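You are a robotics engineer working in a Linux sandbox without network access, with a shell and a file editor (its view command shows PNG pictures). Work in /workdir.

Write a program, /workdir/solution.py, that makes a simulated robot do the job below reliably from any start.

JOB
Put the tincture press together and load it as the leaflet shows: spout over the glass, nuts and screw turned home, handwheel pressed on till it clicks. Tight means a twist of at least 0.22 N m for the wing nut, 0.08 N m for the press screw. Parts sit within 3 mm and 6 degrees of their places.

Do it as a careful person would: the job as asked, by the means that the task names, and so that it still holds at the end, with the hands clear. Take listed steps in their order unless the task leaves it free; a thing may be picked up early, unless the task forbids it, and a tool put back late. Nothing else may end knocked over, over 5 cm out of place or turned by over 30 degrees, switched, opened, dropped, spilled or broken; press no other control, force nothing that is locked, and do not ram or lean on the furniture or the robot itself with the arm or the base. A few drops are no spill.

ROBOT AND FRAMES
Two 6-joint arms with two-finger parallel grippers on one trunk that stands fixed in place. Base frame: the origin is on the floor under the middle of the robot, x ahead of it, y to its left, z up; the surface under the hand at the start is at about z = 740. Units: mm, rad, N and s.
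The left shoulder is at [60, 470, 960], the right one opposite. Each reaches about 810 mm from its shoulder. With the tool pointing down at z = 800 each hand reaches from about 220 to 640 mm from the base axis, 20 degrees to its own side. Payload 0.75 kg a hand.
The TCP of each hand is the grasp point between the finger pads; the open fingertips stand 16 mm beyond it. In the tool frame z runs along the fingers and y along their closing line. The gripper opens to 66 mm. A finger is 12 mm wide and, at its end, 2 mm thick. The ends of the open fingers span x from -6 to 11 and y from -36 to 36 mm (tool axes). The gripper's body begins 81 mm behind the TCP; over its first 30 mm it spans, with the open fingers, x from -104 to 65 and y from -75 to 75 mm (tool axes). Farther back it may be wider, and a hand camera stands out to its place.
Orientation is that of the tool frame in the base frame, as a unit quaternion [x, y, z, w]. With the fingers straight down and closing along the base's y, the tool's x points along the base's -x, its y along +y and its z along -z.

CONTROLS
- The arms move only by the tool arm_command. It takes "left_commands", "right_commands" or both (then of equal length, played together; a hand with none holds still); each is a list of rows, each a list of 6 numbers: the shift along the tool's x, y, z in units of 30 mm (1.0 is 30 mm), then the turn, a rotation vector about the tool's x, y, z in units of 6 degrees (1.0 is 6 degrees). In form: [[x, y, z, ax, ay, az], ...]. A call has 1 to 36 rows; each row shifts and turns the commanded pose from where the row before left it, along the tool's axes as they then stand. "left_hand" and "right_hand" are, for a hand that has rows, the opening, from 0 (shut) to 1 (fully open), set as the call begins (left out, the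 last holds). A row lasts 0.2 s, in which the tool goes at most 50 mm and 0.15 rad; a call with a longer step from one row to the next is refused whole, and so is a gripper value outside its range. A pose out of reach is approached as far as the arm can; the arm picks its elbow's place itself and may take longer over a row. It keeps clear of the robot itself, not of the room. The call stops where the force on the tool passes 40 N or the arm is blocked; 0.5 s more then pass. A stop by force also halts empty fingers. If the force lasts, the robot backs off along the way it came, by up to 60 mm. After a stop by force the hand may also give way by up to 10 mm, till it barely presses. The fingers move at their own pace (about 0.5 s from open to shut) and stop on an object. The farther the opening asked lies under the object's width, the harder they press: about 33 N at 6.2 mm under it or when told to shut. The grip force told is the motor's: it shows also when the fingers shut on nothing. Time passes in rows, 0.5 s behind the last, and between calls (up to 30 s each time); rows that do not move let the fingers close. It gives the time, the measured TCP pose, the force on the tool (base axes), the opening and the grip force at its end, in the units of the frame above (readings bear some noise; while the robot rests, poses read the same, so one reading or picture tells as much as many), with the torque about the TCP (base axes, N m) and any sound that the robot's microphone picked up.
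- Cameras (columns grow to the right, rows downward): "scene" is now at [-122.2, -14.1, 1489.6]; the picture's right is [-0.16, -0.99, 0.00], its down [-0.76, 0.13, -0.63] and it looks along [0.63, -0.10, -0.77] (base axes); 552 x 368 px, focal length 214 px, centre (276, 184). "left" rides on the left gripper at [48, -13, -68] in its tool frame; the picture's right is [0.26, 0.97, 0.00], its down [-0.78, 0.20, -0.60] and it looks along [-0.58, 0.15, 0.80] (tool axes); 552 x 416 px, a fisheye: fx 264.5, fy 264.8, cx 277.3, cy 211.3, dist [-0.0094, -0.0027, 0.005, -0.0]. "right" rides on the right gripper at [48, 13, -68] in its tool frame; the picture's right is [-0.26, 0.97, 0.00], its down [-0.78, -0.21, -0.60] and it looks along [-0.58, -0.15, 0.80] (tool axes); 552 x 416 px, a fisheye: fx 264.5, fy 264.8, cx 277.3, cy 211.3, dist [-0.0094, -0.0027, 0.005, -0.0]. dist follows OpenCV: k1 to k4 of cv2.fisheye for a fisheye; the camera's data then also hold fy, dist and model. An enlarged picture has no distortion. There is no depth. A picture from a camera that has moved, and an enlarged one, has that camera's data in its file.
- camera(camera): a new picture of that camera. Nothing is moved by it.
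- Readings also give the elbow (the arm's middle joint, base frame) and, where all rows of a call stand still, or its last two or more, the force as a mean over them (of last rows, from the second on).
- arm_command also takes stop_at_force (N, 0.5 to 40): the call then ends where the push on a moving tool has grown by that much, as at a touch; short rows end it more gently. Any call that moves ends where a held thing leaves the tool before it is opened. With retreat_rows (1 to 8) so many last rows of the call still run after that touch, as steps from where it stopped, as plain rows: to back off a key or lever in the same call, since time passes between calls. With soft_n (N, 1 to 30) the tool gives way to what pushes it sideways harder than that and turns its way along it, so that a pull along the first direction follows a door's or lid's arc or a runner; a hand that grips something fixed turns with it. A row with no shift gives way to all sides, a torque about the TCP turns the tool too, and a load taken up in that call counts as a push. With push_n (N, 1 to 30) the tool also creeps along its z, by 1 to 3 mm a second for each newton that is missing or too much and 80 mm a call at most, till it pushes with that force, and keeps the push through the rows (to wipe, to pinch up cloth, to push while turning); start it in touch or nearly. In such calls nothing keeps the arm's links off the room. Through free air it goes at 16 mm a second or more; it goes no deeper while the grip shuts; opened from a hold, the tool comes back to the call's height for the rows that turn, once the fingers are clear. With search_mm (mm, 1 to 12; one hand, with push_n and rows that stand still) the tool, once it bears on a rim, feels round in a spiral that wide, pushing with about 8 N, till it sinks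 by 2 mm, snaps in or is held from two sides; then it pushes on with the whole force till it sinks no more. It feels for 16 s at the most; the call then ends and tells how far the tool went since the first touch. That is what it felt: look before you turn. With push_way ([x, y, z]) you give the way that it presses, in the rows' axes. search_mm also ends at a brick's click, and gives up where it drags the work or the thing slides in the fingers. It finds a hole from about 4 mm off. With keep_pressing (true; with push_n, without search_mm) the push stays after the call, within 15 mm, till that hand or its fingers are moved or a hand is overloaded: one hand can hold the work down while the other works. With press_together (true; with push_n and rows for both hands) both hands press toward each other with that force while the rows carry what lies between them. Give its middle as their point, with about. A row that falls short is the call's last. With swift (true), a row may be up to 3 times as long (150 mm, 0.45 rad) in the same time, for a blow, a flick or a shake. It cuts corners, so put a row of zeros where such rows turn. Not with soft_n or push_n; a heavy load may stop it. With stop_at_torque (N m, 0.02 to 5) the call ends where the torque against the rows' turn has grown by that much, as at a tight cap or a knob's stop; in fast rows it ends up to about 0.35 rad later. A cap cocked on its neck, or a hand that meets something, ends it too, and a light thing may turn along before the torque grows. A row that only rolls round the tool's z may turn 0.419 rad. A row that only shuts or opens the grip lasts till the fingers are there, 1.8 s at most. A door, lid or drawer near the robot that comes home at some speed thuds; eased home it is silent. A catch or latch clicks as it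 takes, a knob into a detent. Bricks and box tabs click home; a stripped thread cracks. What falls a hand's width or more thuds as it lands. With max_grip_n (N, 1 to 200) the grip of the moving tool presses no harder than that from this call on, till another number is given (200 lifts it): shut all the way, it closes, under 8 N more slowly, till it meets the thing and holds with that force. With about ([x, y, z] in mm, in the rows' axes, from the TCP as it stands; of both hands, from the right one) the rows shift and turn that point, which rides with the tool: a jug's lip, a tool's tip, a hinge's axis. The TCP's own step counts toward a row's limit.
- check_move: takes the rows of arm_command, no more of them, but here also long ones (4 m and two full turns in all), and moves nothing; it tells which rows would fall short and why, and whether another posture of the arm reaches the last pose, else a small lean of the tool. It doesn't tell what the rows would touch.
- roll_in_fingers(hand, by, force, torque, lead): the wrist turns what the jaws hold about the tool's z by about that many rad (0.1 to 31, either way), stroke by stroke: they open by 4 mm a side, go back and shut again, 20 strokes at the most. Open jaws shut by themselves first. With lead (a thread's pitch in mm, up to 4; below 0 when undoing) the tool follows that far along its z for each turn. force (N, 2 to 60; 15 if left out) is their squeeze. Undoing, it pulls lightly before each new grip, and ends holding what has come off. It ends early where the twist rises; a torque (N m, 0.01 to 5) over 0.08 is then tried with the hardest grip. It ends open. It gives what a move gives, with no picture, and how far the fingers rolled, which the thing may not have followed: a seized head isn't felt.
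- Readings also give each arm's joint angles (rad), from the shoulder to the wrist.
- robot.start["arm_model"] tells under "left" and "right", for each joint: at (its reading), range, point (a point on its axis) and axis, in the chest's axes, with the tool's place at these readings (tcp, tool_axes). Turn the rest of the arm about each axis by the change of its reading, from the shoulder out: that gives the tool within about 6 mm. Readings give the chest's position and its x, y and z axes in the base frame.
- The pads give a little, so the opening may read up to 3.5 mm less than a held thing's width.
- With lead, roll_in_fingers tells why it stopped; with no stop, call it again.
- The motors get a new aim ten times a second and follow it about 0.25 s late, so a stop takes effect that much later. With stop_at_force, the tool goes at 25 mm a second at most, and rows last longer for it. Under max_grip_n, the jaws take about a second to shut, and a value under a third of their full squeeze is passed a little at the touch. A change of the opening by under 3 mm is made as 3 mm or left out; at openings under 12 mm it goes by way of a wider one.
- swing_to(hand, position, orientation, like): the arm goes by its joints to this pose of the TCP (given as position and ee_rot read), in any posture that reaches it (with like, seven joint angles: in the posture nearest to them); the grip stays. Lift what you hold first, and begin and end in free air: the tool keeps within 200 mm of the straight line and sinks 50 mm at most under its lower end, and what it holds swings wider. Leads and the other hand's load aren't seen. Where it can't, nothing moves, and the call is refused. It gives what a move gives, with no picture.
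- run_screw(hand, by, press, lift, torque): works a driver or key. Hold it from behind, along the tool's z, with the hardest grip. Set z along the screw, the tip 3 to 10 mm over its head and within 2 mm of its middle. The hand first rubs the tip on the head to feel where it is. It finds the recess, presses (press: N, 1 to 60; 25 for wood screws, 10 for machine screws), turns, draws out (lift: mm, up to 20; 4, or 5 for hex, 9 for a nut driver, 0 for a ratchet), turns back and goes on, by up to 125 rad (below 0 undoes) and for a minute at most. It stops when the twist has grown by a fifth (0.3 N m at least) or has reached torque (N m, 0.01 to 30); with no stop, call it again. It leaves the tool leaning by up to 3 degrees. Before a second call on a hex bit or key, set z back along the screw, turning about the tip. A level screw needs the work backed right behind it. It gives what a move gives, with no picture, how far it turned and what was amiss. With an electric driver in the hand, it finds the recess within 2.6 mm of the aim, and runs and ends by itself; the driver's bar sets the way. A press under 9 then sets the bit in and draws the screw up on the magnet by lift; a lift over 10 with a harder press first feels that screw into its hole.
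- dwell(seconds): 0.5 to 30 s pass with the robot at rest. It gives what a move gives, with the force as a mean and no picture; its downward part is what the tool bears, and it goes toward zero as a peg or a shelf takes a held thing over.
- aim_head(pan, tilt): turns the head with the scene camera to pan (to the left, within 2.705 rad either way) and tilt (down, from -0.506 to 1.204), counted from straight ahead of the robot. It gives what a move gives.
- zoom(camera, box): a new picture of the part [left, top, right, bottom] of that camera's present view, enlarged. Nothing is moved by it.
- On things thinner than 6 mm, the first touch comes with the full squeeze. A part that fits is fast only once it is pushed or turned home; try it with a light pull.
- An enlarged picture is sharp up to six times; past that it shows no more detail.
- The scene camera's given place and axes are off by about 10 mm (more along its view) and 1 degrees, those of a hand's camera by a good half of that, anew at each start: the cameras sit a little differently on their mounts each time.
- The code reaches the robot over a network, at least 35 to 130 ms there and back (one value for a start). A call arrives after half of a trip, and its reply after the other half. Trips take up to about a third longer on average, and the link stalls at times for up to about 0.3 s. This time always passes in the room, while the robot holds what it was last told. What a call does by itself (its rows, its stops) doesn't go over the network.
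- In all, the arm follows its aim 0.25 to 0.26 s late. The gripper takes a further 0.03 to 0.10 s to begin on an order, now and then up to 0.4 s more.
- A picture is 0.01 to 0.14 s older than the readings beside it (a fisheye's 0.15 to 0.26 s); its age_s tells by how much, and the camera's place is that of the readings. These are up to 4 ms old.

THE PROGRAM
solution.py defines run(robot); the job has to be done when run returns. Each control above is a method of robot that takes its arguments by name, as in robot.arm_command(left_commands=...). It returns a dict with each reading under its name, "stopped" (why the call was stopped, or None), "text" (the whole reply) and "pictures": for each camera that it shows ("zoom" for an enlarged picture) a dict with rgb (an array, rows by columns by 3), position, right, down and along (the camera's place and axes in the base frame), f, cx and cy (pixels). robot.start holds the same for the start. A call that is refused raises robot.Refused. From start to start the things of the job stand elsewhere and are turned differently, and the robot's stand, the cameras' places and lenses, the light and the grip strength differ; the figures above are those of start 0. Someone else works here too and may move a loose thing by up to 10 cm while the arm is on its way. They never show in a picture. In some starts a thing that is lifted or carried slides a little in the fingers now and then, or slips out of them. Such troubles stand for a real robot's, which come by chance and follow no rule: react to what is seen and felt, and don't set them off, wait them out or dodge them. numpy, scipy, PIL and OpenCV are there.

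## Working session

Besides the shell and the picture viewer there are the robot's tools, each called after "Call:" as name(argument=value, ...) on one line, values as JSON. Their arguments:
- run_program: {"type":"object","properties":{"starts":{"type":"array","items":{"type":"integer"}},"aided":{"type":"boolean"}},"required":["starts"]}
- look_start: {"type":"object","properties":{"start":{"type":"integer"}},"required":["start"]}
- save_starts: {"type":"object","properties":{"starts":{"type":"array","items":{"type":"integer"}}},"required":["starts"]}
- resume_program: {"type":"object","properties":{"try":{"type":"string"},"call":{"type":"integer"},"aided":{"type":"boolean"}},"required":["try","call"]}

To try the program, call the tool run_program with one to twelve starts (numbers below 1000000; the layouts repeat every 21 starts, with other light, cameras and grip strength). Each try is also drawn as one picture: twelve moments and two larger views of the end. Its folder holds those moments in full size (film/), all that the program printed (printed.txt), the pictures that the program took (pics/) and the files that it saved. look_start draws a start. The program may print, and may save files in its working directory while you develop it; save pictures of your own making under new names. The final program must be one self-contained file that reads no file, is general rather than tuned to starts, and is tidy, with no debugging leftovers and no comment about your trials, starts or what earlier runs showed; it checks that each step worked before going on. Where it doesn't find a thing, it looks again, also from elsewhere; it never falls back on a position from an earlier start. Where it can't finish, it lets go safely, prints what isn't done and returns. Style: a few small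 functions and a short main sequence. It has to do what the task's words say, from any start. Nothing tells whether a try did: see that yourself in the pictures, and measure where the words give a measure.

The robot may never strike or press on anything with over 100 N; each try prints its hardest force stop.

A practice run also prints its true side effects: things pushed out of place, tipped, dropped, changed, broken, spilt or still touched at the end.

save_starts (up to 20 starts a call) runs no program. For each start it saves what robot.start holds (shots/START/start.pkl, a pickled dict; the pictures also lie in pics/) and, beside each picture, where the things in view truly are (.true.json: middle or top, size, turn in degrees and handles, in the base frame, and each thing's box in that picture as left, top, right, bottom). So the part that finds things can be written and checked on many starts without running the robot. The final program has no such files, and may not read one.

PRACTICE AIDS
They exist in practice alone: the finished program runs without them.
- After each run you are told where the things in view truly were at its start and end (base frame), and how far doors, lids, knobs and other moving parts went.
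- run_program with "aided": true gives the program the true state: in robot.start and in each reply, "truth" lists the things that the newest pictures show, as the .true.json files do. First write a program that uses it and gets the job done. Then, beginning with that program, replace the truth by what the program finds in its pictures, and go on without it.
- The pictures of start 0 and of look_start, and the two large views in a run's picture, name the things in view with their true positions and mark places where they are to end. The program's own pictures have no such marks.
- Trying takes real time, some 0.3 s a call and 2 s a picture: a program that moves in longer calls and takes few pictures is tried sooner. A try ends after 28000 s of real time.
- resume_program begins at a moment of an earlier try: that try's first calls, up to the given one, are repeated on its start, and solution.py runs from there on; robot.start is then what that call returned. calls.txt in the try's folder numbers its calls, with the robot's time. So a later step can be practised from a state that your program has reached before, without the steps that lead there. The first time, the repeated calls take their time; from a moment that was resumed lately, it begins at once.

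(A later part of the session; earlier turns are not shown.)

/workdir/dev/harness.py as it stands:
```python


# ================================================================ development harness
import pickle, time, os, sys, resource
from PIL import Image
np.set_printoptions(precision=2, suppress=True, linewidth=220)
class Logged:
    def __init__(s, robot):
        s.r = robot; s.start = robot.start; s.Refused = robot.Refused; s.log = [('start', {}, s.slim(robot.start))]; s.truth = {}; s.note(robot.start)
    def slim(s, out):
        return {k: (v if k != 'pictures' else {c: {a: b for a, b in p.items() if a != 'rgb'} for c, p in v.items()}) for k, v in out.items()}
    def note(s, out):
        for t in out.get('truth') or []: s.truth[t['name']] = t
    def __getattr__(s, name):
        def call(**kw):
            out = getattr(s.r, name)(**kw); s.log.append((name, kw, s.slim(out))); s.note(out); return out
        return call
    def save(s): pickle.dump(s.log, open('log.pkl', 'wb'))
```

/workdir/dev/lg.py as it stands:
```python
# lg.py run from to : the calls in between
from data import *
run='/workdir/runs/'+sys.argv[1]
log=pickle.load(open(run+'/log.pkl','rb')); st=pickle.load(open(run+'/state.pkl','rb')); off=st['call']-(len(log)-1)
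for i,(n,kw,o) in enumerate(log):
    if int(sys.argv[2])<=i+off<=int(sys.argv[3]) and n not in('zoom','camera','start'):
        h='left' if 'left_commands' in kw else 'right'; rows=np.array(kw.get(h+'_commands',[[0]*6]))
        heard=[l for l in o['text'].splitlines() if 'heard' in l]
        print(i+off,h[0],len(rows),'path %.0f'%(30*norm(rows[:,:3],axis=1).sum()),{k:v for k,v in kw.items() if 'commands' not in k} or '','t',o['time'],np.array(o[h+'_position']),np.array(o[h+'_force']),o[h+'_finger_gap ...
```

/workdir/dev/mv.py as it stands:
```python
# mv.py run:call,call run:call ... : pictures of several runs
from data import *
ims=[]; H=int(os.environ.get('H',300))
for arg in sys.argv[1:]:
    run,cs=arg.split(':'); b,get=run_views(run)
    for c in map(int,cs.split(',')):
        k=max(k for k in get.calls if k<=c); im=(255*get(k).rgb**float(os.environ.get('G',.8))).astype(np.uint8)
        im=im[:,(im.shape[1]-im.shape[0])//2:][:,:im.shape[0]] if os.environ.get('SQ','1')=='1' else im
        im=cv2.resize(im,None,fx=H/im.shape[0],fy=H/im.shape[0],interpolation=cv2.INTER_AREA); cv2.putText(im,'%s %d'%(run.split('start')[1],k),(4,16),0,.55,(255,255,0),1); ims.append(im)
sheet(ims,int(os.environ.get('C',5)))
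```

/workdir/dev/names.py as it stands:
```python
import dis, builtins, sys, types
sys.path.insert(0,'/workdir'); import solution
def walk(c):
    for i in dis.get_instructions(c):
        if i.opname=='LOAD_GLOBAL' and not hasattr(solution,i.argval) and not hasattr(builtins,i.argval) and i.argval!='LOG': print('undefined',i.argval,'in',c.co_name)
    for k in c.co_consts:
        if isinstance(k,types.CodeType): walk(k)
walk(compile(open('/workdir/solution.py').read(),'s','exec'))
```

```bash
cd /workdir/dev && rm -f ../pics/a.png; python3 lg.py 035_start26 420 427; python3 lg.py 035_start27 115 118; python3 lg.py 035_start30 95 98; H=270 C=5 python3 mv.py 035_start26:422,432 035_start27:115,126 035_start30:95,106 035_start22:393 035_start24:166 035_start25:135 035_start34:170
```

```text
421 r 9 path 26  t 1012.4 [ 327.5 -455.9  778.1] [-3.5 -0.8  2. ] 57.9  
423 r 5 path 22  t 1014.5 [ 326.8 -457.1  757.7] [-6.3 -0.9  6.7] 57.7  
424 r 3 path 0 {'max_grip_n': 200, 'right_hand': 0.0} t 1016.1 [ 327.8 -458.3  757.4] [-3.6 -1.8  5.4] 0.0   heard: thud
425 r 9 path 52  t 1018.5 [ 324.  -456.   801.4] [ 4.6  0.5 -3.8] 0.0   heard: thud
426 l 3 path 0 {'max_grip_n': 200, 'left_hand': 1.0} t 1019.7 [ 293.   469.8 1079.3] [-0.1 -0.3 -0.6] 65.8  
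427 r 4 path 2  t 1021.2 [ 323.  -456.4  802.3] [ 4.4  0.4 -4. ] 0.0  
116 l 5 path 23  t 366.5 [292.9 159.2 753.1] [-3.1  6.1  3. ] 57.6  
117 l 3 path 0 {'max_grip_n': 200, 'left_hand': 0.0} t 368.0 [293.  158.1 753.3] [-3.5  6.6  2.3] 2.8  
118 l 9 path 55  t 370.4 [289.5 162.3 795.9] [ 1.6 -2.5 -4.7] 2.8  
96 r 5 path 24  t 316.5 [ 377.1 -269.   757.7] [-0.5 -2.3  2.3] 57.9  
97 r 3 path 0 {'max_grip_n': 200, 'right_hand': 0.0} t 318.1 [ 377.4 -268.1  757.5] [-1.2 -2.9  2.6] 9.0  
98 r 9 path 51  t 320.4 [ 372.8 -272.2  801.5] [ 1.   1.2 -4.4] 9.0  
```

View /workdir/pics/a.png

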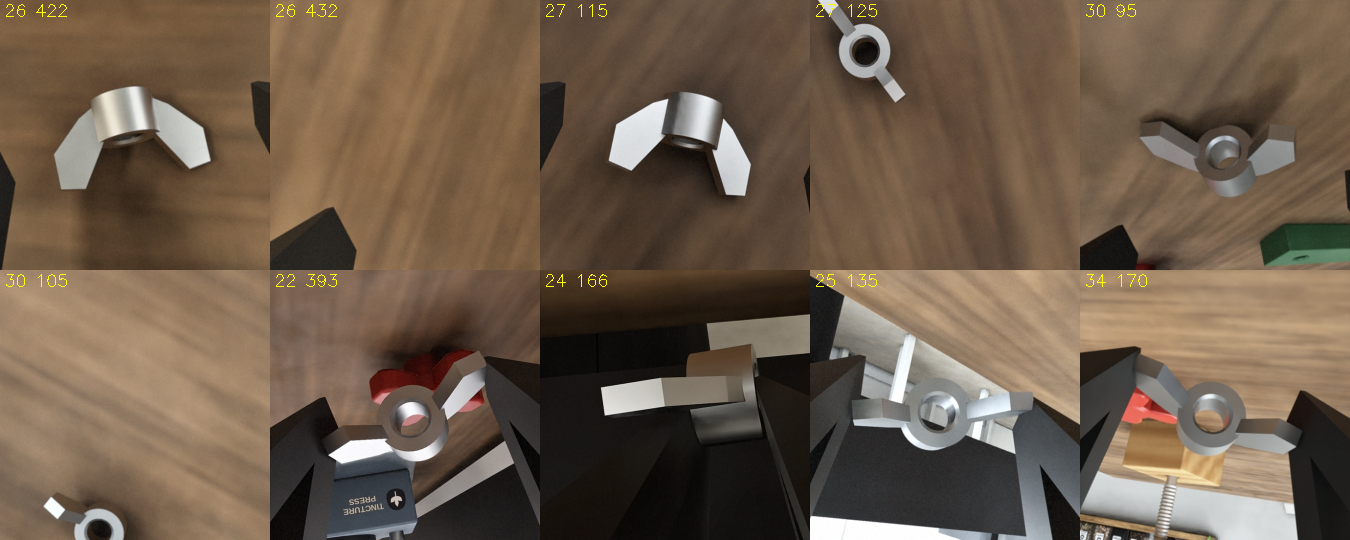

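```bash
cd /workdir; ls; wc -l src/*; cat build.sh; cat nn.sh
```

```text
build.sh
dev
mont.py
nn.sh
pics
runs
shots
solution.py
src
start0
   80 src/1_geometry.py
  190 src/2_arm.py
   24 src/3_camera.py
  243 src/4_shapes.py
  154 src/5_vision.py
   87 src/6_room.py
   96 src/7_finding.py
  249 src/8_bench.py
  237 src/9_handling.py
   74 src/9r_clearing.py
  135 src/9s_base.py
   81 src/9t_threads.py
   69 src/9z_main.py
 1719 total
#!/bin/bash
# build.sh [dev files...] : joins the modules (and any development tail) into solution.py
cd /workdir; cat src/*.py > solution.py
if [ $# -gt 0 ]; then cat dev/harness.py >> solution.py; for f in "$@"; do cat dev/$f >> solution.py; done; fi
python3 -c "import solution" && wc -l solution.py
python3 dev/names.py
#!/bin/bash
# nn.sh run [from to] : outline of the notes, or all of them between two calls
f=/workdir/runs/$1/notes.txt
if [ -z "$2" ]; then grep -E "^[0-9]+ (plan|SETBACK|SLID|slid|post|search|CHECKPOINT step)|Error" $f | grep -v "CHECK" | cut -c1-${W:-130}; else awk -v a=$2 -v b=$3 '$1>=a && $1<=b' $f | grep -v CHECKPOINT | cut -c1-${W:-150}; fi
```

```bash
cd /workdir; cat src/1_geometry.py src/2_arm.py
```

```text
"""Assemble and load the tincture press with two camera-guided arms.

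Lengths are in mm and angles in rad. Poses are 4 x 4 matrices, or stacks of them.
"""
from dataclasses import dataclass, field
from functools import lru_cache

import cv2
import numpy as np
from numpy.linalg import inv, norm
from scipy.ndimage import gaussian_filter1d
from scipy.optimize import least_squares
from scipy.spatial import ConvexHull
from scipy.spatial.transform import Rotation

TABLE = 740.0
PI = np.pi
RANDOM = np.random.default_rng(0)


class Setback(Exception):
    """A step did not work; it may after another look."""


# ---------------------------------------------------------------- geometry

def pose(x=0, y=0, z=0, yaw=0, pitch=0, roll=0):
    """A shift followed by turns about z, y and x. Arrays give a stack of poses."""
    v = np.stack(np.broadcast_arrays(x, y, z, yaw, pitch, roll), -1).astype(float)
    T = np.zeros(v.shape[:-1] + (4, 4))
    turns = Rotation.from_euler("ZYX", v.reshape(-1, 6)[:, 3:]).as_matrix()
    T[..., :3, :3] = turns.reshape(v.shape[:-1] + (3, 3))
    T[..., :3, 3], T[..., 3, 3] = v[..., :3], 1
    return T


def twist(v):
    """The pose of a shift and a rotation vector."""
    v = np.asarray(v, float)
    T = np.zeros(v.shape[:-1] + (4, 4))
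    T[..., :3, :3] = Rotation.from_rotvec(v[..., 3:]).as_matrix()
    T[..., :3, 3], T[..., 3, 3] = v[..., :3], 1
    return T


def untwist(T):
    return np.concatenate([T[..., :3, 3], Rotation.from_matrix(T[..., :3, :3]).as_rotvec()], -1)


def place(T, points):
    """Points of shape (n, 3), taken through one pose or a stack of them."""
    return points @ np.swapaxes(T[..., :3, :3], -1, -2) + T[..., None, :3, 3]


def unit(v):
    return v / norm(v)


def mesh(*axes):
    """Every combination of the values, as one flat array for each axis."""
    return [a.ravel() for a in np.meshgrid(*axes, indexing="ij")]


def around(n):
    return np.arange(n) * 2 * PI / n


def heading(T):
    return np.arctan2(T[..., 1, 0], T[..., 0, 0])


def lean(T):
    return np.arccos(np.clip(T[..., 2, 2], -1, 1))


def apart(A, B):
    """How far two poses differ: their height counts half and their turn at a lever of 40 mm."""
    return norm(np.r_[(A - B)[:3, 3] * [1, 1, 0.5], untwist(inv(A) @ B)[3:] * 40])


# ---------------------------------------------------------------- arms

UPPER_ARM, CROOK, FOREARM, HAND, FINGERTIP, WIDEST = 305.86, 0.196, 300.0, 199.75, 16.0, 66.0
LOWEST_JOINTS = np.array([-2.2, -1.5, 0.5, -1.4, 0.4, -2.95])
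HIGHEST_JOINTS = np.array([2.2, 1.21, 2.95, 1.4, 2.12, 2.95])


class Arm:
    """One arm with its camera. Joints and poses are true ones: the readings plus the calibration."""

    def __init__(self, robot, name):
        self.robot, self.name, self.side = robot, name, 1 if name == "right" else -1
        self.shoulder = np.array([60, -470 * self.side, 960.0])
        self.offsets, self.mount_error = np.zeros(6), np.zeros(6)
        self.sag, self.heard_snap, self.stalls, self.misses = np.zeros(6), False, 0, []
        self.take(robot.start)
        self.restart()
        self.lens = Lens(robot.start["pictures"][name])
        self.mount = inv(self.forward(self.read)) @ self.lens.given

    def take(self, reply):
        self.read = np.array(reply[self.name + "_joint angles"])[[0, 1, 3, 4, 5, 6]]
        self.gap = reply[self.name + "_finger_gap"]
        self.force = np.array(reply[self.name + "_force"])
        self.torque = -np.array(reply[self.name + "_torque"]) @ self.forward(self.read)[:3, 2]
        self.heard_snap |= "snap" in reply["text"]
        self.stopped = reply.get("stopped") or ("out of reach" if "out of reach" in reply["text"] else None)
        self.reply = reply

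    @property
    def joints(self):
        return self.read + self.offsets

    @property
    def tool(self):
        return self.forward(self.joints)

    @property
    def camera(self):
        """The camera's pose in the tool's frame."""
        return twist(self.mount_error) @ self.mount

    def elbow(self, q):
        return (pose(*self.shoulder, self.side * q[..., 0], q[..., 1] + CROOK)
                @ pose(z=UPPER_ARM, pitch=q[..., 2] - CROOK))

    def forward(self, q):
        return (self.elbow(q) @ pose(z=FOREARM, yaw=self.side * q[..., 3], pitch=q[..., 4])
                @ pose(z=HAND, yaw=self.side * q[..., 5]))

    def inverse(self, T):
        wrist = T[..., :3, 3] - HAND * T[..., :3, 2] - self.shoulder
        far, waist = norm(wrist, axis=-1), np.arctan2(wrist[..., 1], wrist[..., 0])
        bend = np.arccos(np.clip((far**2 - UPPER_ARM**2 - FOREARM**2) / (2 * UPPER_ARM * FOREARM), -1, 0.962))
        upper = np.arccos(wrist[..., 2] / far) - np.arctan2(FOREARM * np.sin(bend), UPPER_ARM + FOREARM * np.cos(bend))
        M = np.swapaxes(pose(yaw=waist, pitch=upper + bend), -1, -2) @ T
        return np.stack([self.side * waist, upper - CROOK, bend + CROOK,
                         self.side * np.arctan2(M[..., 1, 2], M[..., 0, 2]), lean(M),
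                         self.side * np.arctan2(M[..., 2, 1], -M[..., 2, 0])], -1)

    def allows(self, q, spare=0.0):
        """Whether the joints are in their ranges and the elbow does not stick out at the robot's side."""
        read = q - self.offsets
        reach = UPPER_ARM * np.sin(q[..., 1] + CROOK) + FOREARM * np.sin(q[..., 1] + q[..., 2])
        return np.all((read > LOWEST_JOINTS + spare) & (read < HIGHEST_JOINTS - spare), -1) & (reach > 240 * np.sin(q[..., 0]))

    def misgivings(self, tools):
        """A cost for poses like those in which something went wrong before."""
        return sum((20 * np.exp(-(norm((tools - T)[..., :3, 3], axis=-1) / 120) ** 2
                                - (norm((tools - T)[..., :3, :3], axis=(-1, -2)) / 0.6) ** 2) for T in self.misses), 0)

    def lag(self, q, way):
        """How far the readings rest from the aim after the joints came along the given way (+1 or -1)."""
        play = np.array([5.5, 4 + 11 * np.sin(max(q[1] + CROOK, 0)), 9, 4, 4, 4]) / 1000
        return self.sag + [0, 0.003 + play[1], 0.012, 0, 0, 0] - play * way

    def restart(self):
        """Go on from where the arm is, after a move that ended on its own terms."""
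        self.plan, self.way = self.read, np.zeros(6)
        self.aim = self.read - self.lag(self.read, 0)

    def learn(self, share):
        """Take in where the soft joints came to rest. What sag cannot explain is an error in the aim as reckoned."""
        sag = self.sag + share * np.clip(self.read - self.plan, -0.03, 0.03)
        self.sag = np.clip(sag, -0.008, 0.008)
        self.aim = self.aim + sag - self.sag

    @property
    def planned(self):
        return self.forward(self.plan + self.offsets)

    def rows(self, path, step=15, turn=0.13, reversal=0.002):
        """Rows of [shift, turn] that lead gently through the joint angles and take up the joints' play."""
        path, aims = np.vstack([self.plan, path - self.offsets]), [self.aim]
        for here, there in zip(path, path[1:]):
            self.way = np.clip(self.way + (there - here) / reversal, -1, 1)
            aims += [here - self.lag(here, self.way), there - self.lag(there, self.way)]
        aims = resample(np.array(aims), np.arange(len(aims)), np.linspace(0, len(aims) - 1, 8 * len(aims) - 7))
        moves = steps(self.forward(aims))
        cost = np.r_[0, np.cumsum(np.maximum(norm(moves[:, :3], axis=1) / step, norm(moves[:, 3:], axis=1) / turn))]
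        ramp = np.arange(int(cost[-1] * 1.05) + 3)
        pace = np.minimum(np.minimum(ramp + 1, ramp[::-1] + 0.5), 2)
        aims = resample(aims, cost, np.r_[0, np.cumsum(pace)] / pace.sum() * cost[-1])
        self.plan, self.aim = path[-1], aims[-1]
        poses = self.forward(aims)
        poses[:, :3, 3] = poses[:, :3, 3].round(1)      # as the controller rounds each row
        return np.vstack([steps(poses), np.zeros(6)])

    def roll(self, angle, pace=0.4):
        """Rows that turn the last joint alone; clockwise, looking along the fingers, is positive."""
        count = int(abs(angle) / pace) + 1
        self.plan, self.aim = (q + [0, 0, 0, 0, 0, self.side * angle] for q in (self.plan, self.aim))
        return np.vstack([np.tile([0, 0, 0, 0, 0, angle / count], (count, 1)), np.zeros(6)])

    def send(self, rows, opening=None, **options):
        """Play the rows; whether they ran to their end."""
        scaled = (rows / np.repeat([30, np.radians(6)], 3)).tolist()
        if opening is not None:
            options[self.name + "_hand"] = float(np.clip(opening / WIDEST, 0, 1))
        for first in range(0, len(scaled), 36):
            self.take(self.robot.arm_command(**{self.name + "_commands": scaled[first:first + 36]}, **options))
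            if self.stopped or "push_n" in options:
                self.restart()
                return not self.stopped
        return True

    def fly(self, rows):
        """Play rows that are meant to meet nothing."""
        if not self.send(rows):
            raise Setback(f"the {self.name} arm was stopped: {self.stopped}")

    def glide(self, goal, step=15):
        """Go along a straight line, into touch if need be."""
        here = self.planned
        move = untwist(inv(here) @ goal)
        count = int(max(norm(move[:3]) / 15, norm(move[3:]) / 0.15)) + 1
        path = self.inverse(here @ twist(np.outer(np.arange(1, count + 1) / count, move)))
        return self.send(self.rows(self.within_limits(path, self.plan), step, reversal=0.005))

    def within_limits(self, path, first):
        path = np.unwrap(np.vstack([first, path]), axis=0)[1:]
        return np.clip(path, LOWEST_JOINTS + self.offsets, HIGHEST_JOINTS + self.offsets)

    def settle(self, goal, within=1.0):
        """Come down to a pose in free air, each joint from one side, until the readings agree with it."""
        end, above = self.inverse(np.array([goal, pose(z=7) @ goal]))
        if not self.allows(end, -0.02) or abs(end - self.joints).max() > 1:
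            raise Setback(f"the {self.name} arm is at the end of its reach")
        run_up = np.where(above > end, 1, -1) * np.clip(abs(above - end), 0.004, 0.06)
        for share in (0.8, 0.5, 0.3, 0):
            self.fly(np.vstack([self.rows(end + run_up), self.rows(end)]))
            if apart(self.tool, goal) < within:
                break
            self.learn(share)

    def push(self, force, **options):
        """Press straight down with a force in N."""
        self.send(np.zeros((5, 6)), push_n=force, push_way=(-self.tool[2, :3]).tolist(), **options)

    def grip(self, opening, force=200):
        return self.send(np.zeros((3, 6)), opening, max_grip_n=force)

    def clear(self, lens, X, gap):
        """Which points of the camera's frame are in a picture and not behind a finger."""
        seen = lens.shows(lens.project(X)) & (X[:, 2] > 0.55 * norm(X, axis=1))
        for side, finger in zip((-1, 1), FINGERS):
            to_finger = pose(y=-side * gap / 2) @ self.camera
            seen &= ~finger.hides(place(to_finger, X), to_finger[:3, 3], 1.0)
        return seen

    def look(self, shape=None, T=None):
        """A picture from the hand's camera, enlarged on a shape at T if that is small enough."""
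        X = place(inv(self.tool @ self.camera) @ T, shape.cloud) if shape else np.zeros((0, 3))
        pixels = self.lens.project(X[self.clear(self.lens, X, self.gap)])
        half = max(np.ptp(pixels, axis=0).max() / 2 + 28, 50) if len(pixels) else np.inf
        if half > 150:
            return View(self, self.robot.camera(camera=self.name)["pictures"][self.name])
        middle = np.clip((pixels.min(0) + pixels.max(0)) / 2, half, self.lens.size - half)
        box = np.r_[middle - half, middle + half].tolist()
        return View(self, self.robot.zoom(camera=self.name, box=box)["pictures"]["zoom"])


def steps(poses):
    return untwist(inv(poses[:-1]) @ poses[1:])


def resample(path, marks, wanted):
    return np.stack([np.interp(wanted, marks, column) for column in path.T], -1)
```

```bash
cd /workdir; cat src/3_camera.py src/4_shapes.py
```

```text
# ---------------------------------------------------------------- cameras

class Lens:
    """The projection of one picture, fisheye or not, and the camera's pose as the robot gives it."""

    def __init__(self, picture):
        self.focal = np.array([picture["f"], picture.get("fy", picture["f"])])
        self.centre = np.array([picture["cx"], picture["cy"]]) - 0.5
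        self.size = np.array(picture["rgb"].shape[1::-1])
        self.bulge = picture["dist"] if picture.get("model") == "fisheye" else None
        axes = Rotation.from_matrix(np.transpose([picture[k] for k in ("right", "down", "along")]))
        self.given = twist(np.r_[picture["position"], axes.as_rotvec()])

    def project(self, X):
        if self.bulge is None:
            return self.centre + self.focal * X[..., :2] / np.maximum(X[..., 2:], 1e-3)
        off = np.hypot(X[..., :1], X[..., 1:2]) + 1e-9
        angle = np.minimum(np.arctan2(off, X[..., 2:]), 1.6)
        return self.centre + self.focal * X[..., :2] * angle * np.polyval([*self.bulge[::-1], 1], angle**2) / off

    def shows(self, pixels, margin=3):
        return np.all((pixels >= margin) & (pixels < self.size - 1 - margin), -1)


# ---------------------------------------------------------------- shapes

def circle(r, z, x=0, y=0, n=48):
    return np.c_[x + r * np.cos(around(n)), y + r * np.sin(around(n)), np.full(n, z)]


def rectangle(x0, x1, y0, y1, z):
    return np.array([(x0, y0, z), (x1, y0, z), (x1, y1, z), (x0, y1, z)], float)


def prism(outline, other_z):
    return np.vstack([outline, outline * [1, 1, 0] + [0, 0, other_z]])


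def cylinder(r, z0, z1, x=0, y=0):
    return prism(circle(r, z0, x, y, 20), z1)


def upright(r, z0, z1):
    return r, (0, 0, z0), (0, 0, z1)


def edge(corners, closed=True, far_side=False):
    """Rows of point, direction and a flag for edges that only show where they face away from the eye."""
    corners = np.array(corners, float)
    corners = np.vstack([corners, corners[:1]]) if closed else corners
    marks = np.r_[0, np.cumsum(norm(np.diff(corners, axis=0), axis=1))]
    count = int(2.6 * np.sqrt(marks[-1])) + 1
    wanted = (np.arange(count) + 0.5) / count * marks[-1]
    points = resample(corners, marks, wanted)
    along = resample(corners, marks, wanted + 0.01) - points
    return np.c_[points, along / norm(along, axis=1)[:, None], np.full(count, far_side)]


class Solid:
    """A convex body, with a convex hollow if it has one."""

    def __init__(self, corners, hollow=None):
        self.corners, self.hollow = np.array(corners, float), None if hollow is None else Solid(hollow)
        self.faces = np.unique(ConvexHull(self.corners).equations.round(4), axis=0)

    def span(self, points, eye, grow):
        """The stretch of each line from a point (0) to the eye (1) that lies inside."""
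        room = grow - self.faces[:, 3] - points @ self.faces[:, :3].T
        rate = (eye - points) @ self.faces[:, :3].T + 1e-9
        return (np.where(rate < 0, room / rate, 0).max(1).clip(0, None),
                np.where(rate > 0, room / rate, 1).min(1).clip(None, 1))

    def hides(self, points, eye, grow=-0.4):
        enter, leave = self.span(points, eye, grow)
        if self.hollow is None:
            return enter < leave
        first, last = self.hollow.span(points, eye, -grow)
        return (enter < leave) & ((first > enter) | (last < leave))


def tube(outer, inner, z0, z1, y=0):
    return Solid(cylinder(outer, z0, z1, 0, y), cylinder(inner + 0.2, z0 - 1, z1 + 1, 0, y))


@dataclass(eq=False)
class Grasp:
    tool: np.ndarray    # the tool's pose in the part's frame
    width: float
    opening: float
    firm: bool = True   # fit to mount the part with, not just to shift it on the table


def grasps(y, z, yaws, floor, width, opening, tilts=(0, 0.2, 0.4, 0.6, 0.8), firm=True, frame=np.eye(4)):
    """Grasps at a point y from the axis, turned round the axis and tilted, with the fingertips above a floor."""
    yaw, tilt = mesh(yaws, np.unique(np.r_[tilts, np.negative(tilts)]))
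    depth = np.minimum((z - floor - 6 * abs(np.sin(tilt))) / np.cos(tilt), 12)
    tools = frame @ pose(z=z, yaw=yaw) @ pose(y=y, pitch=PI + tilt) @ pose(x=-3.5, z=depth - FINGERTIP)
    return [Grasp(tool, width, opening, firm) for tool in tools]


@dataclass(eq=False)
class Shape:
    """What a part looks like and how it is held. Its origin is the middle of its underside."""
    name: str
    colour: str
    face: float                                     # the height over the table at which that colour shows
    solids: list
    edges: list
    rounds: list = field(default_factory=list)      # the radius and the two ends of each cylinder
    grasps: list = field(default_factory=list)
    turns: int = 0                                  # its symmetry about z; 0 for a round part
    spin: float = 0                                 # how far it may have turned about z unnoticed
    rests: tuple = (np.eye(4),)                     # the poses that it can lie in
    leans: tuple = ()                               # those from which it falls upright when let go
    squeeze: float = 200
    support: float = 0.55                           # the share of its edges that a good picture shows

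    def __post_init__(self):
        self.edges = np.vstack(self.edges)
        self.corners = np.vstack([solid.corners for solid in self.solids])
        self.cloud = np.vstack([self.corners, self.edges[:, :3]])
        self.height = self.corners[:, 2].max()
        self.radius = norm(self.corners[:, :2], axis=1).max()

    def middle(self, T):
        """The upright frame at the middle of the shape at T."""
        return pose(*place(T, np.array([[0, 0, self.height / 2]]))[0], heading(T))

    def yaws(self, step):
        """The turns about z that look different."""
        return np.arange(0, 2 * PI / self.turns - 1e-6, step) if self.turns else np.zeros(1)

    def outline(self, eye):
        """The points and directions of the edges that an eye in the shape's frame sees."""
        rows = [self.edges]
        for r, *ends in self.rounds:
            axis = unit(np.subtract(*ends))
            side = np.cross(axis, eye - ends[0])
            share = min(r / norm(side), 1)
            for sign in (-1, 1):
                rows.append(edge(ends + r * (sign * np.sqrt(1 - share**2) * unit(side)
                                             + share * unit(np.cross(side, axis))), False))
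        rows = np.vstack(rows)
        faces_eye = np.sum((eye - rows[:, :3]) * np.cross(rows[:, 3:6], [0, 0, 1]), 1) > 0
        rows = rows[~(faces_eye & (rows[:, 6] > 0))]
        rows = rows[~self.hides(rows[:, :3], eye)]
        return rows[:, :3], rows[:, 3:6]

    def hides(self, points, eye, grow=-0.4):
        return np.any([solid.hides(points, eye, grow) for solid in self.solids], 0) & (self.colour != "clear")


def rim_edges(outer, inner, z0, z1, y):
    return [edge(circle(outer, z0, 0, y)), edge(circle(outer, z1, 0, y), far_side=True),
            edge(circle(inner, z0, 0, y)), edge(circle(inner, z1, 0, y)[::-1], far_side=True)]


AXIS_Y, GLASS_Y, POSTS = 26.8, -57.6, (-75, 75)
BLOCK = rectangle(-93.8, 93.8, -30, 83.4, 53.9)
WING = np.array([(8.5, 0, 2.1), (12, 0, 4.2), (20, 0, 12), (20, 0, 21), (14, 0, 22), (7, 0, 11)])
WINGS = [WING * [side, 1, 1] for side in (-1, 1)]
LYING, TIPPED = (pose(z=8.5 * np.cos(dip), roll=PI / 2 + dip) @ pose(z=-11) for dip in (0, 0.55))
SPOKE = np.array([(11, -6, 19), (23, -8, 19), (29, -4.5, 19), (29, 4.5, 19), (23, 8, 19), (11, 6, 19)], float)
SPOKES = place(pose(yaw=around(4)), SPOKE)
HEXAGON = place(pose(yaw=PI / 6), circle(12.7, 102, n=6))
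ANY_WAY = around(24)

BASE = Shape(
    "base", "blue", 54, turns=1, support=0.45,
    solids=[Solid(prism(BLOCK, 6)), Solid(prism(rectangle(-100, 100, -86, 86, 6), 0))]
    + [Solid(cylinder(r, 55, top, x, AXIS_Y)) for x in POSTS for r, top in ((7, 175), (4, 209))]
    + [tube(55.3, 50.5, 55, 59, y=AXIS_Y), tube(25.5, 21.7, 7, 10.5, y=GLASS_Y)],
    edges=[edge(BLOCK), edge(BLOCK * [1, 1, 0] + [0, 0, 8.5]), edge(rectangle(-100, 100, -86, 86, 6))]
    + [edge([corner, corner * [1, 1, 0] + [0, 0, 8]], False) for corner in BLOCK]
    + rim_edges(55.3, 50.5, 55.5, 59.3, AXIS_Y) + rim_edges(25.5, 21.8, 7.4, 10.8, GLASS_Y)
    + [edge(circle(r, z, x, AXIS_Y)) for x in POSTS for r, z in ((7, 55), (7, 175), (3, 209))],
    rounds=[(r, (x, AXIS_Y, z0), (x, AXIS_Y, z1)) for x in POSTS for r, z0, z1 in ((7, 55, 175), (4, 175, 207))],
    grasps=[grasp for x in POSTS for grasp in grasps(0, 135, ANY_WAY, 60, 14, 60, (0.5, 0.65, 0.8), frame=pose(x, AXIS_Y))])
GLASS = Shape(
    "glass", "clear", 26,
    solids=[Solid(cylinder(21, 0, 44))],
    edges=[edge(circle(r, z)) for r, z in ((21, 44), (17.7, 44), (21, 0.5))]
    + [edge(circle(21, z)[::-1], far_side=True) for z in (38.4, 40.6)], rounds=[upright(21, 2, 42)],
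    grasps=grasps(0, 33, ANY_WAY, 23, 42, 62))
PAN = Shape(
    "pan", "bright", 10, turns=1, spin=0.08,
    solids=[Solid(cylinder(50, 0, 3)), tube(50, 46.2, 3, 18), Solid(cylinder(3.7, 3, 13)),
            Solid(place(pose(0, -50, 8.8, roll=PI / 2), cylinder(2.7, 0, 36)))],
    edges=[edge(circle(50, 18)), edge(circle(46.2, 18)), edge(circle(2.6, 13)),
           edge(place(pose(0, -45.9, 8.8, roll=PI / 2), circle(2.5, 0)))],
    rounds=[(2.7, (0, -52, 8.8), (0, -79, 8.8))],
    grasps=grasps(48, 13, ANY_WAY[np.cos(ANY_WAY) > -0.85], 6.5, 4, 24)
    + grasps(-48, 13, ANY_WAY[np.cos(ANY_WAY) < 0.85], 6.5, 4, 24))
DISC = Shape(
    "disc", "bright", 10,
    solids=[tube(29, 4.2, 0, 10)],
    edges=[edge(circle(29, 8.8)), edge(circle(29, 0)), edge(circle(4.4, 10))],
    grasps=grasps(0, 7, ANY_WAY, 2, 58, 66))
SLEEVE = Shape(
    "sleeve", "bright", 65,
    solids=[tube(33, 29.5, 0, 65)],
    edges=[edge(circle(33, 65)), edge(circle(29.5, 63.8))], rounds=[upright(33, 2, 63)],
    grasps=[grasp for y in (-31.3, 31.3) for grasp in grasps(y, 57, ANY_WAY, 45, 3.5, 22, (0, 0.25, 0.5))])
BUNDLE = Shape(
    "bundle", "herb", 36, squeeze=5, support=0.45,
    solids=[Solid(cylinder(26, 0, 40))],
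    edges=[edge(circle(24.5, 40))], rounds=[upright(26.5, 8, 32)],
    grasps=grasps(0, 32, ANY_WAY, 24, 53, 66))
PLATE = Shape(
    "plate", "dark", 10,
    solids=[Solid(cylinder(29, 0, 7.7)), Solid(cylinder(12, 7, 34))],
    edges=[edge(circle(29, 7.7)), edge(circle(29, 0.3)), edge(circle(12, 34)), edge(circle(9, 34))],
    rounds=[upright(12, 8, 33)],
    grasps=grasps(0, 27, ANY_WAY, 17, 24, 46))
BAR = Shape(
    "crossbar", "green", 16, turns=2, spin=0.05,
    solids=[Solid(prism(rectangle(-92, 92, -15, 15, 16), 0)), Solid(cylinder(12, 16, 22))],
    edges=[edge(rectangle(-92, 92, -15, 15, 16)), edge(rectangle(-92, 92, -15, 15, 0)),
           edge(circle(12, 22)), edge(circle(7.3, 22)), edge(circle(12, 16))]
    + [edge(circle(r, z, x)) for x in POSTS for r, z in ((5.5, 16), (4.5, 15))],
    grasps=grasps(0, 10, around(2), 3, 30, 54) + grasps(0, 20, ANY_WAY, 17, 24, 44, (0.4, 0.55, 0.7), False))
FRAME = Shape(
    "base with crossbar", "blue", 54, support=0.45, rounds=BASE.rounds,
    solids=BASE.solids + [Solid(solid.corners + [0, AXIS_Y, 175]) for solid in BAR.solids],
    edges=[BASE.edges[abs(BASE.edges[:, 2] - 57.5) > 2.2], BAR.edges + [0, AXIS_Y, 175, 0, 0, 0, 0]])
NUT = Shape(
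    "wing nut", "bright", 9, turns=2, spin=0.18, support=0.45, rests=(np.eye(4), LYING, TIPPED),
    leans=tuple(pose(z=8.5 * abs(np.sin(roll)), roll=roll) for roll in (-0.42, -0.2, 0.2, 0.42)),
    solids=[Solid(cylinder(8.5, 0, 11))] + [Solid(np.vstack([w + [0, 1.75, 0], w - [0, 1.75, 0]])) for w in WINGS],
    edges=[edge(circle(r, z)) for r in (8.5, 5.1) for z in (0, 11.1)]
    + [edge(w[k:k + 2] + [0, y, 0], False) for w in WINGS for y in (-1.75, 1.75) for k in range(5)],
    rounds=[upright(8.45, 0, 11)],
    grasps=grasps(0, 16, around(2) + PI / 2, 7, 40, 56, (0, 0.2, 0.4, 0.6))
    + grasps(0, 8.5, around(2) + PI / 2, 0, 40, 58, (0.25, 0.5, 0.7, 0.85), False, inv(LYING) @ pose(y=-5.5))
    + grasps(0, 8.5, around(2) + PI / 2, -1, 40, 58, (0, 0.4, 0.75, 0.85), False, inv(TIPPED) @ pose(y=-4.5))
    + grasps(0, 8.5, around(2), 2, 13, 36, (0, 0.3, 0.55, 0.8), False, inv(LYING) @ pose(y=5.5)))
SCREW = Shape(
    "press screw", "bright", 110, turns=2, spin=0.2,
    solids=[Solid(prism(HEXAGON, 86)), Solid(prism(rectangle(-4, 4, -4, 4, 110), 102)),
            Solid(cylinder(5.8, 42, 86)), Solid(cylinder(4.5, 0, 42))],
    edges=[edge(HEXAGON), edge(HEXAGON - [0, 0, 16]), edge(rectangle(-4, 4, -4, 4, 109)),
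           edge(rectangle(-4, 4, -4, 4, 102))]
    + [edge([corner, corner - [0, 0, 16]], False) for corner in HEXAGON],
    rounds=[upright(5.8, 43, 85), upright(4.5, 2, 41)],
    grasps=grasps(0, 96, around(6) + PI / 2, 87, 22, 44))
WHEEL = Shape(
    "handwheel", "red", 18, turns=4, spin=0.12,
    solids=[Solid(cylinder(11, 0, 20))] + [Solid(prism(spoke, 9)) for spoke in SPOKES],
    edges=[edge(circle(10, 20)), edge(circle(11, 0))]
    + [edge(spoke - [0, 0, 1], False, True) for spoke in SPOKES] + [edge(spoke - [0, 0, 10], False) for spoke in SPOKES],
    grasps=grasps(0, 14, around(4), 7, 58, 66))
HOLDER = Shape(
    "holder", "pine", 40, turns=4, spin=0.08,
    solids=[Solid(prism(rectangle(-30, 30, -30, 30, 40), 0))],
    edges=[edge(rectangle(-30, 30, -30, 30, 40)), edge(rectangle(-30, 30, -30, 30, 0))]
    + [edge([corner, corner - [0, 0, 40]], False) for corner in rectangle(-30, 30, -30, 30, 40)])

FINGER = np.array([(x, y, z) for z, xs, ys in ((15.7, (-0.7, 9.5), (0, 1.5)), (-41, (-22, 26), (4, 22)),
                                               (-48, (-26, 30), (4, 28)), (-71, (-20, 24), (5, 29)))
                   for x in xs for y in ys], float)
FINGERS = [Solid(FINGER * [1, side, 1]) for side in (-1, 1)]
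FINGER_LINE = np.array([(-12.7, 2.7, -18.3), (-0.7, 0, 15.7), (9.5, 0, 15.4), (9.5, 1.2, 15.4), (19.1, 12, -23.3)])
OPEN_FINGERS = Shape(
    "fingers", "dark", 0, solids=[Solid(cylinder(1, 0, 1))],
    edges=[edge((FINGER_LINE[k:k + 2] + [0, WIDEST / 2, 0]) * [1, side, 1], False) for k in (0, 1, 3) for side in (-1, 1)])
```

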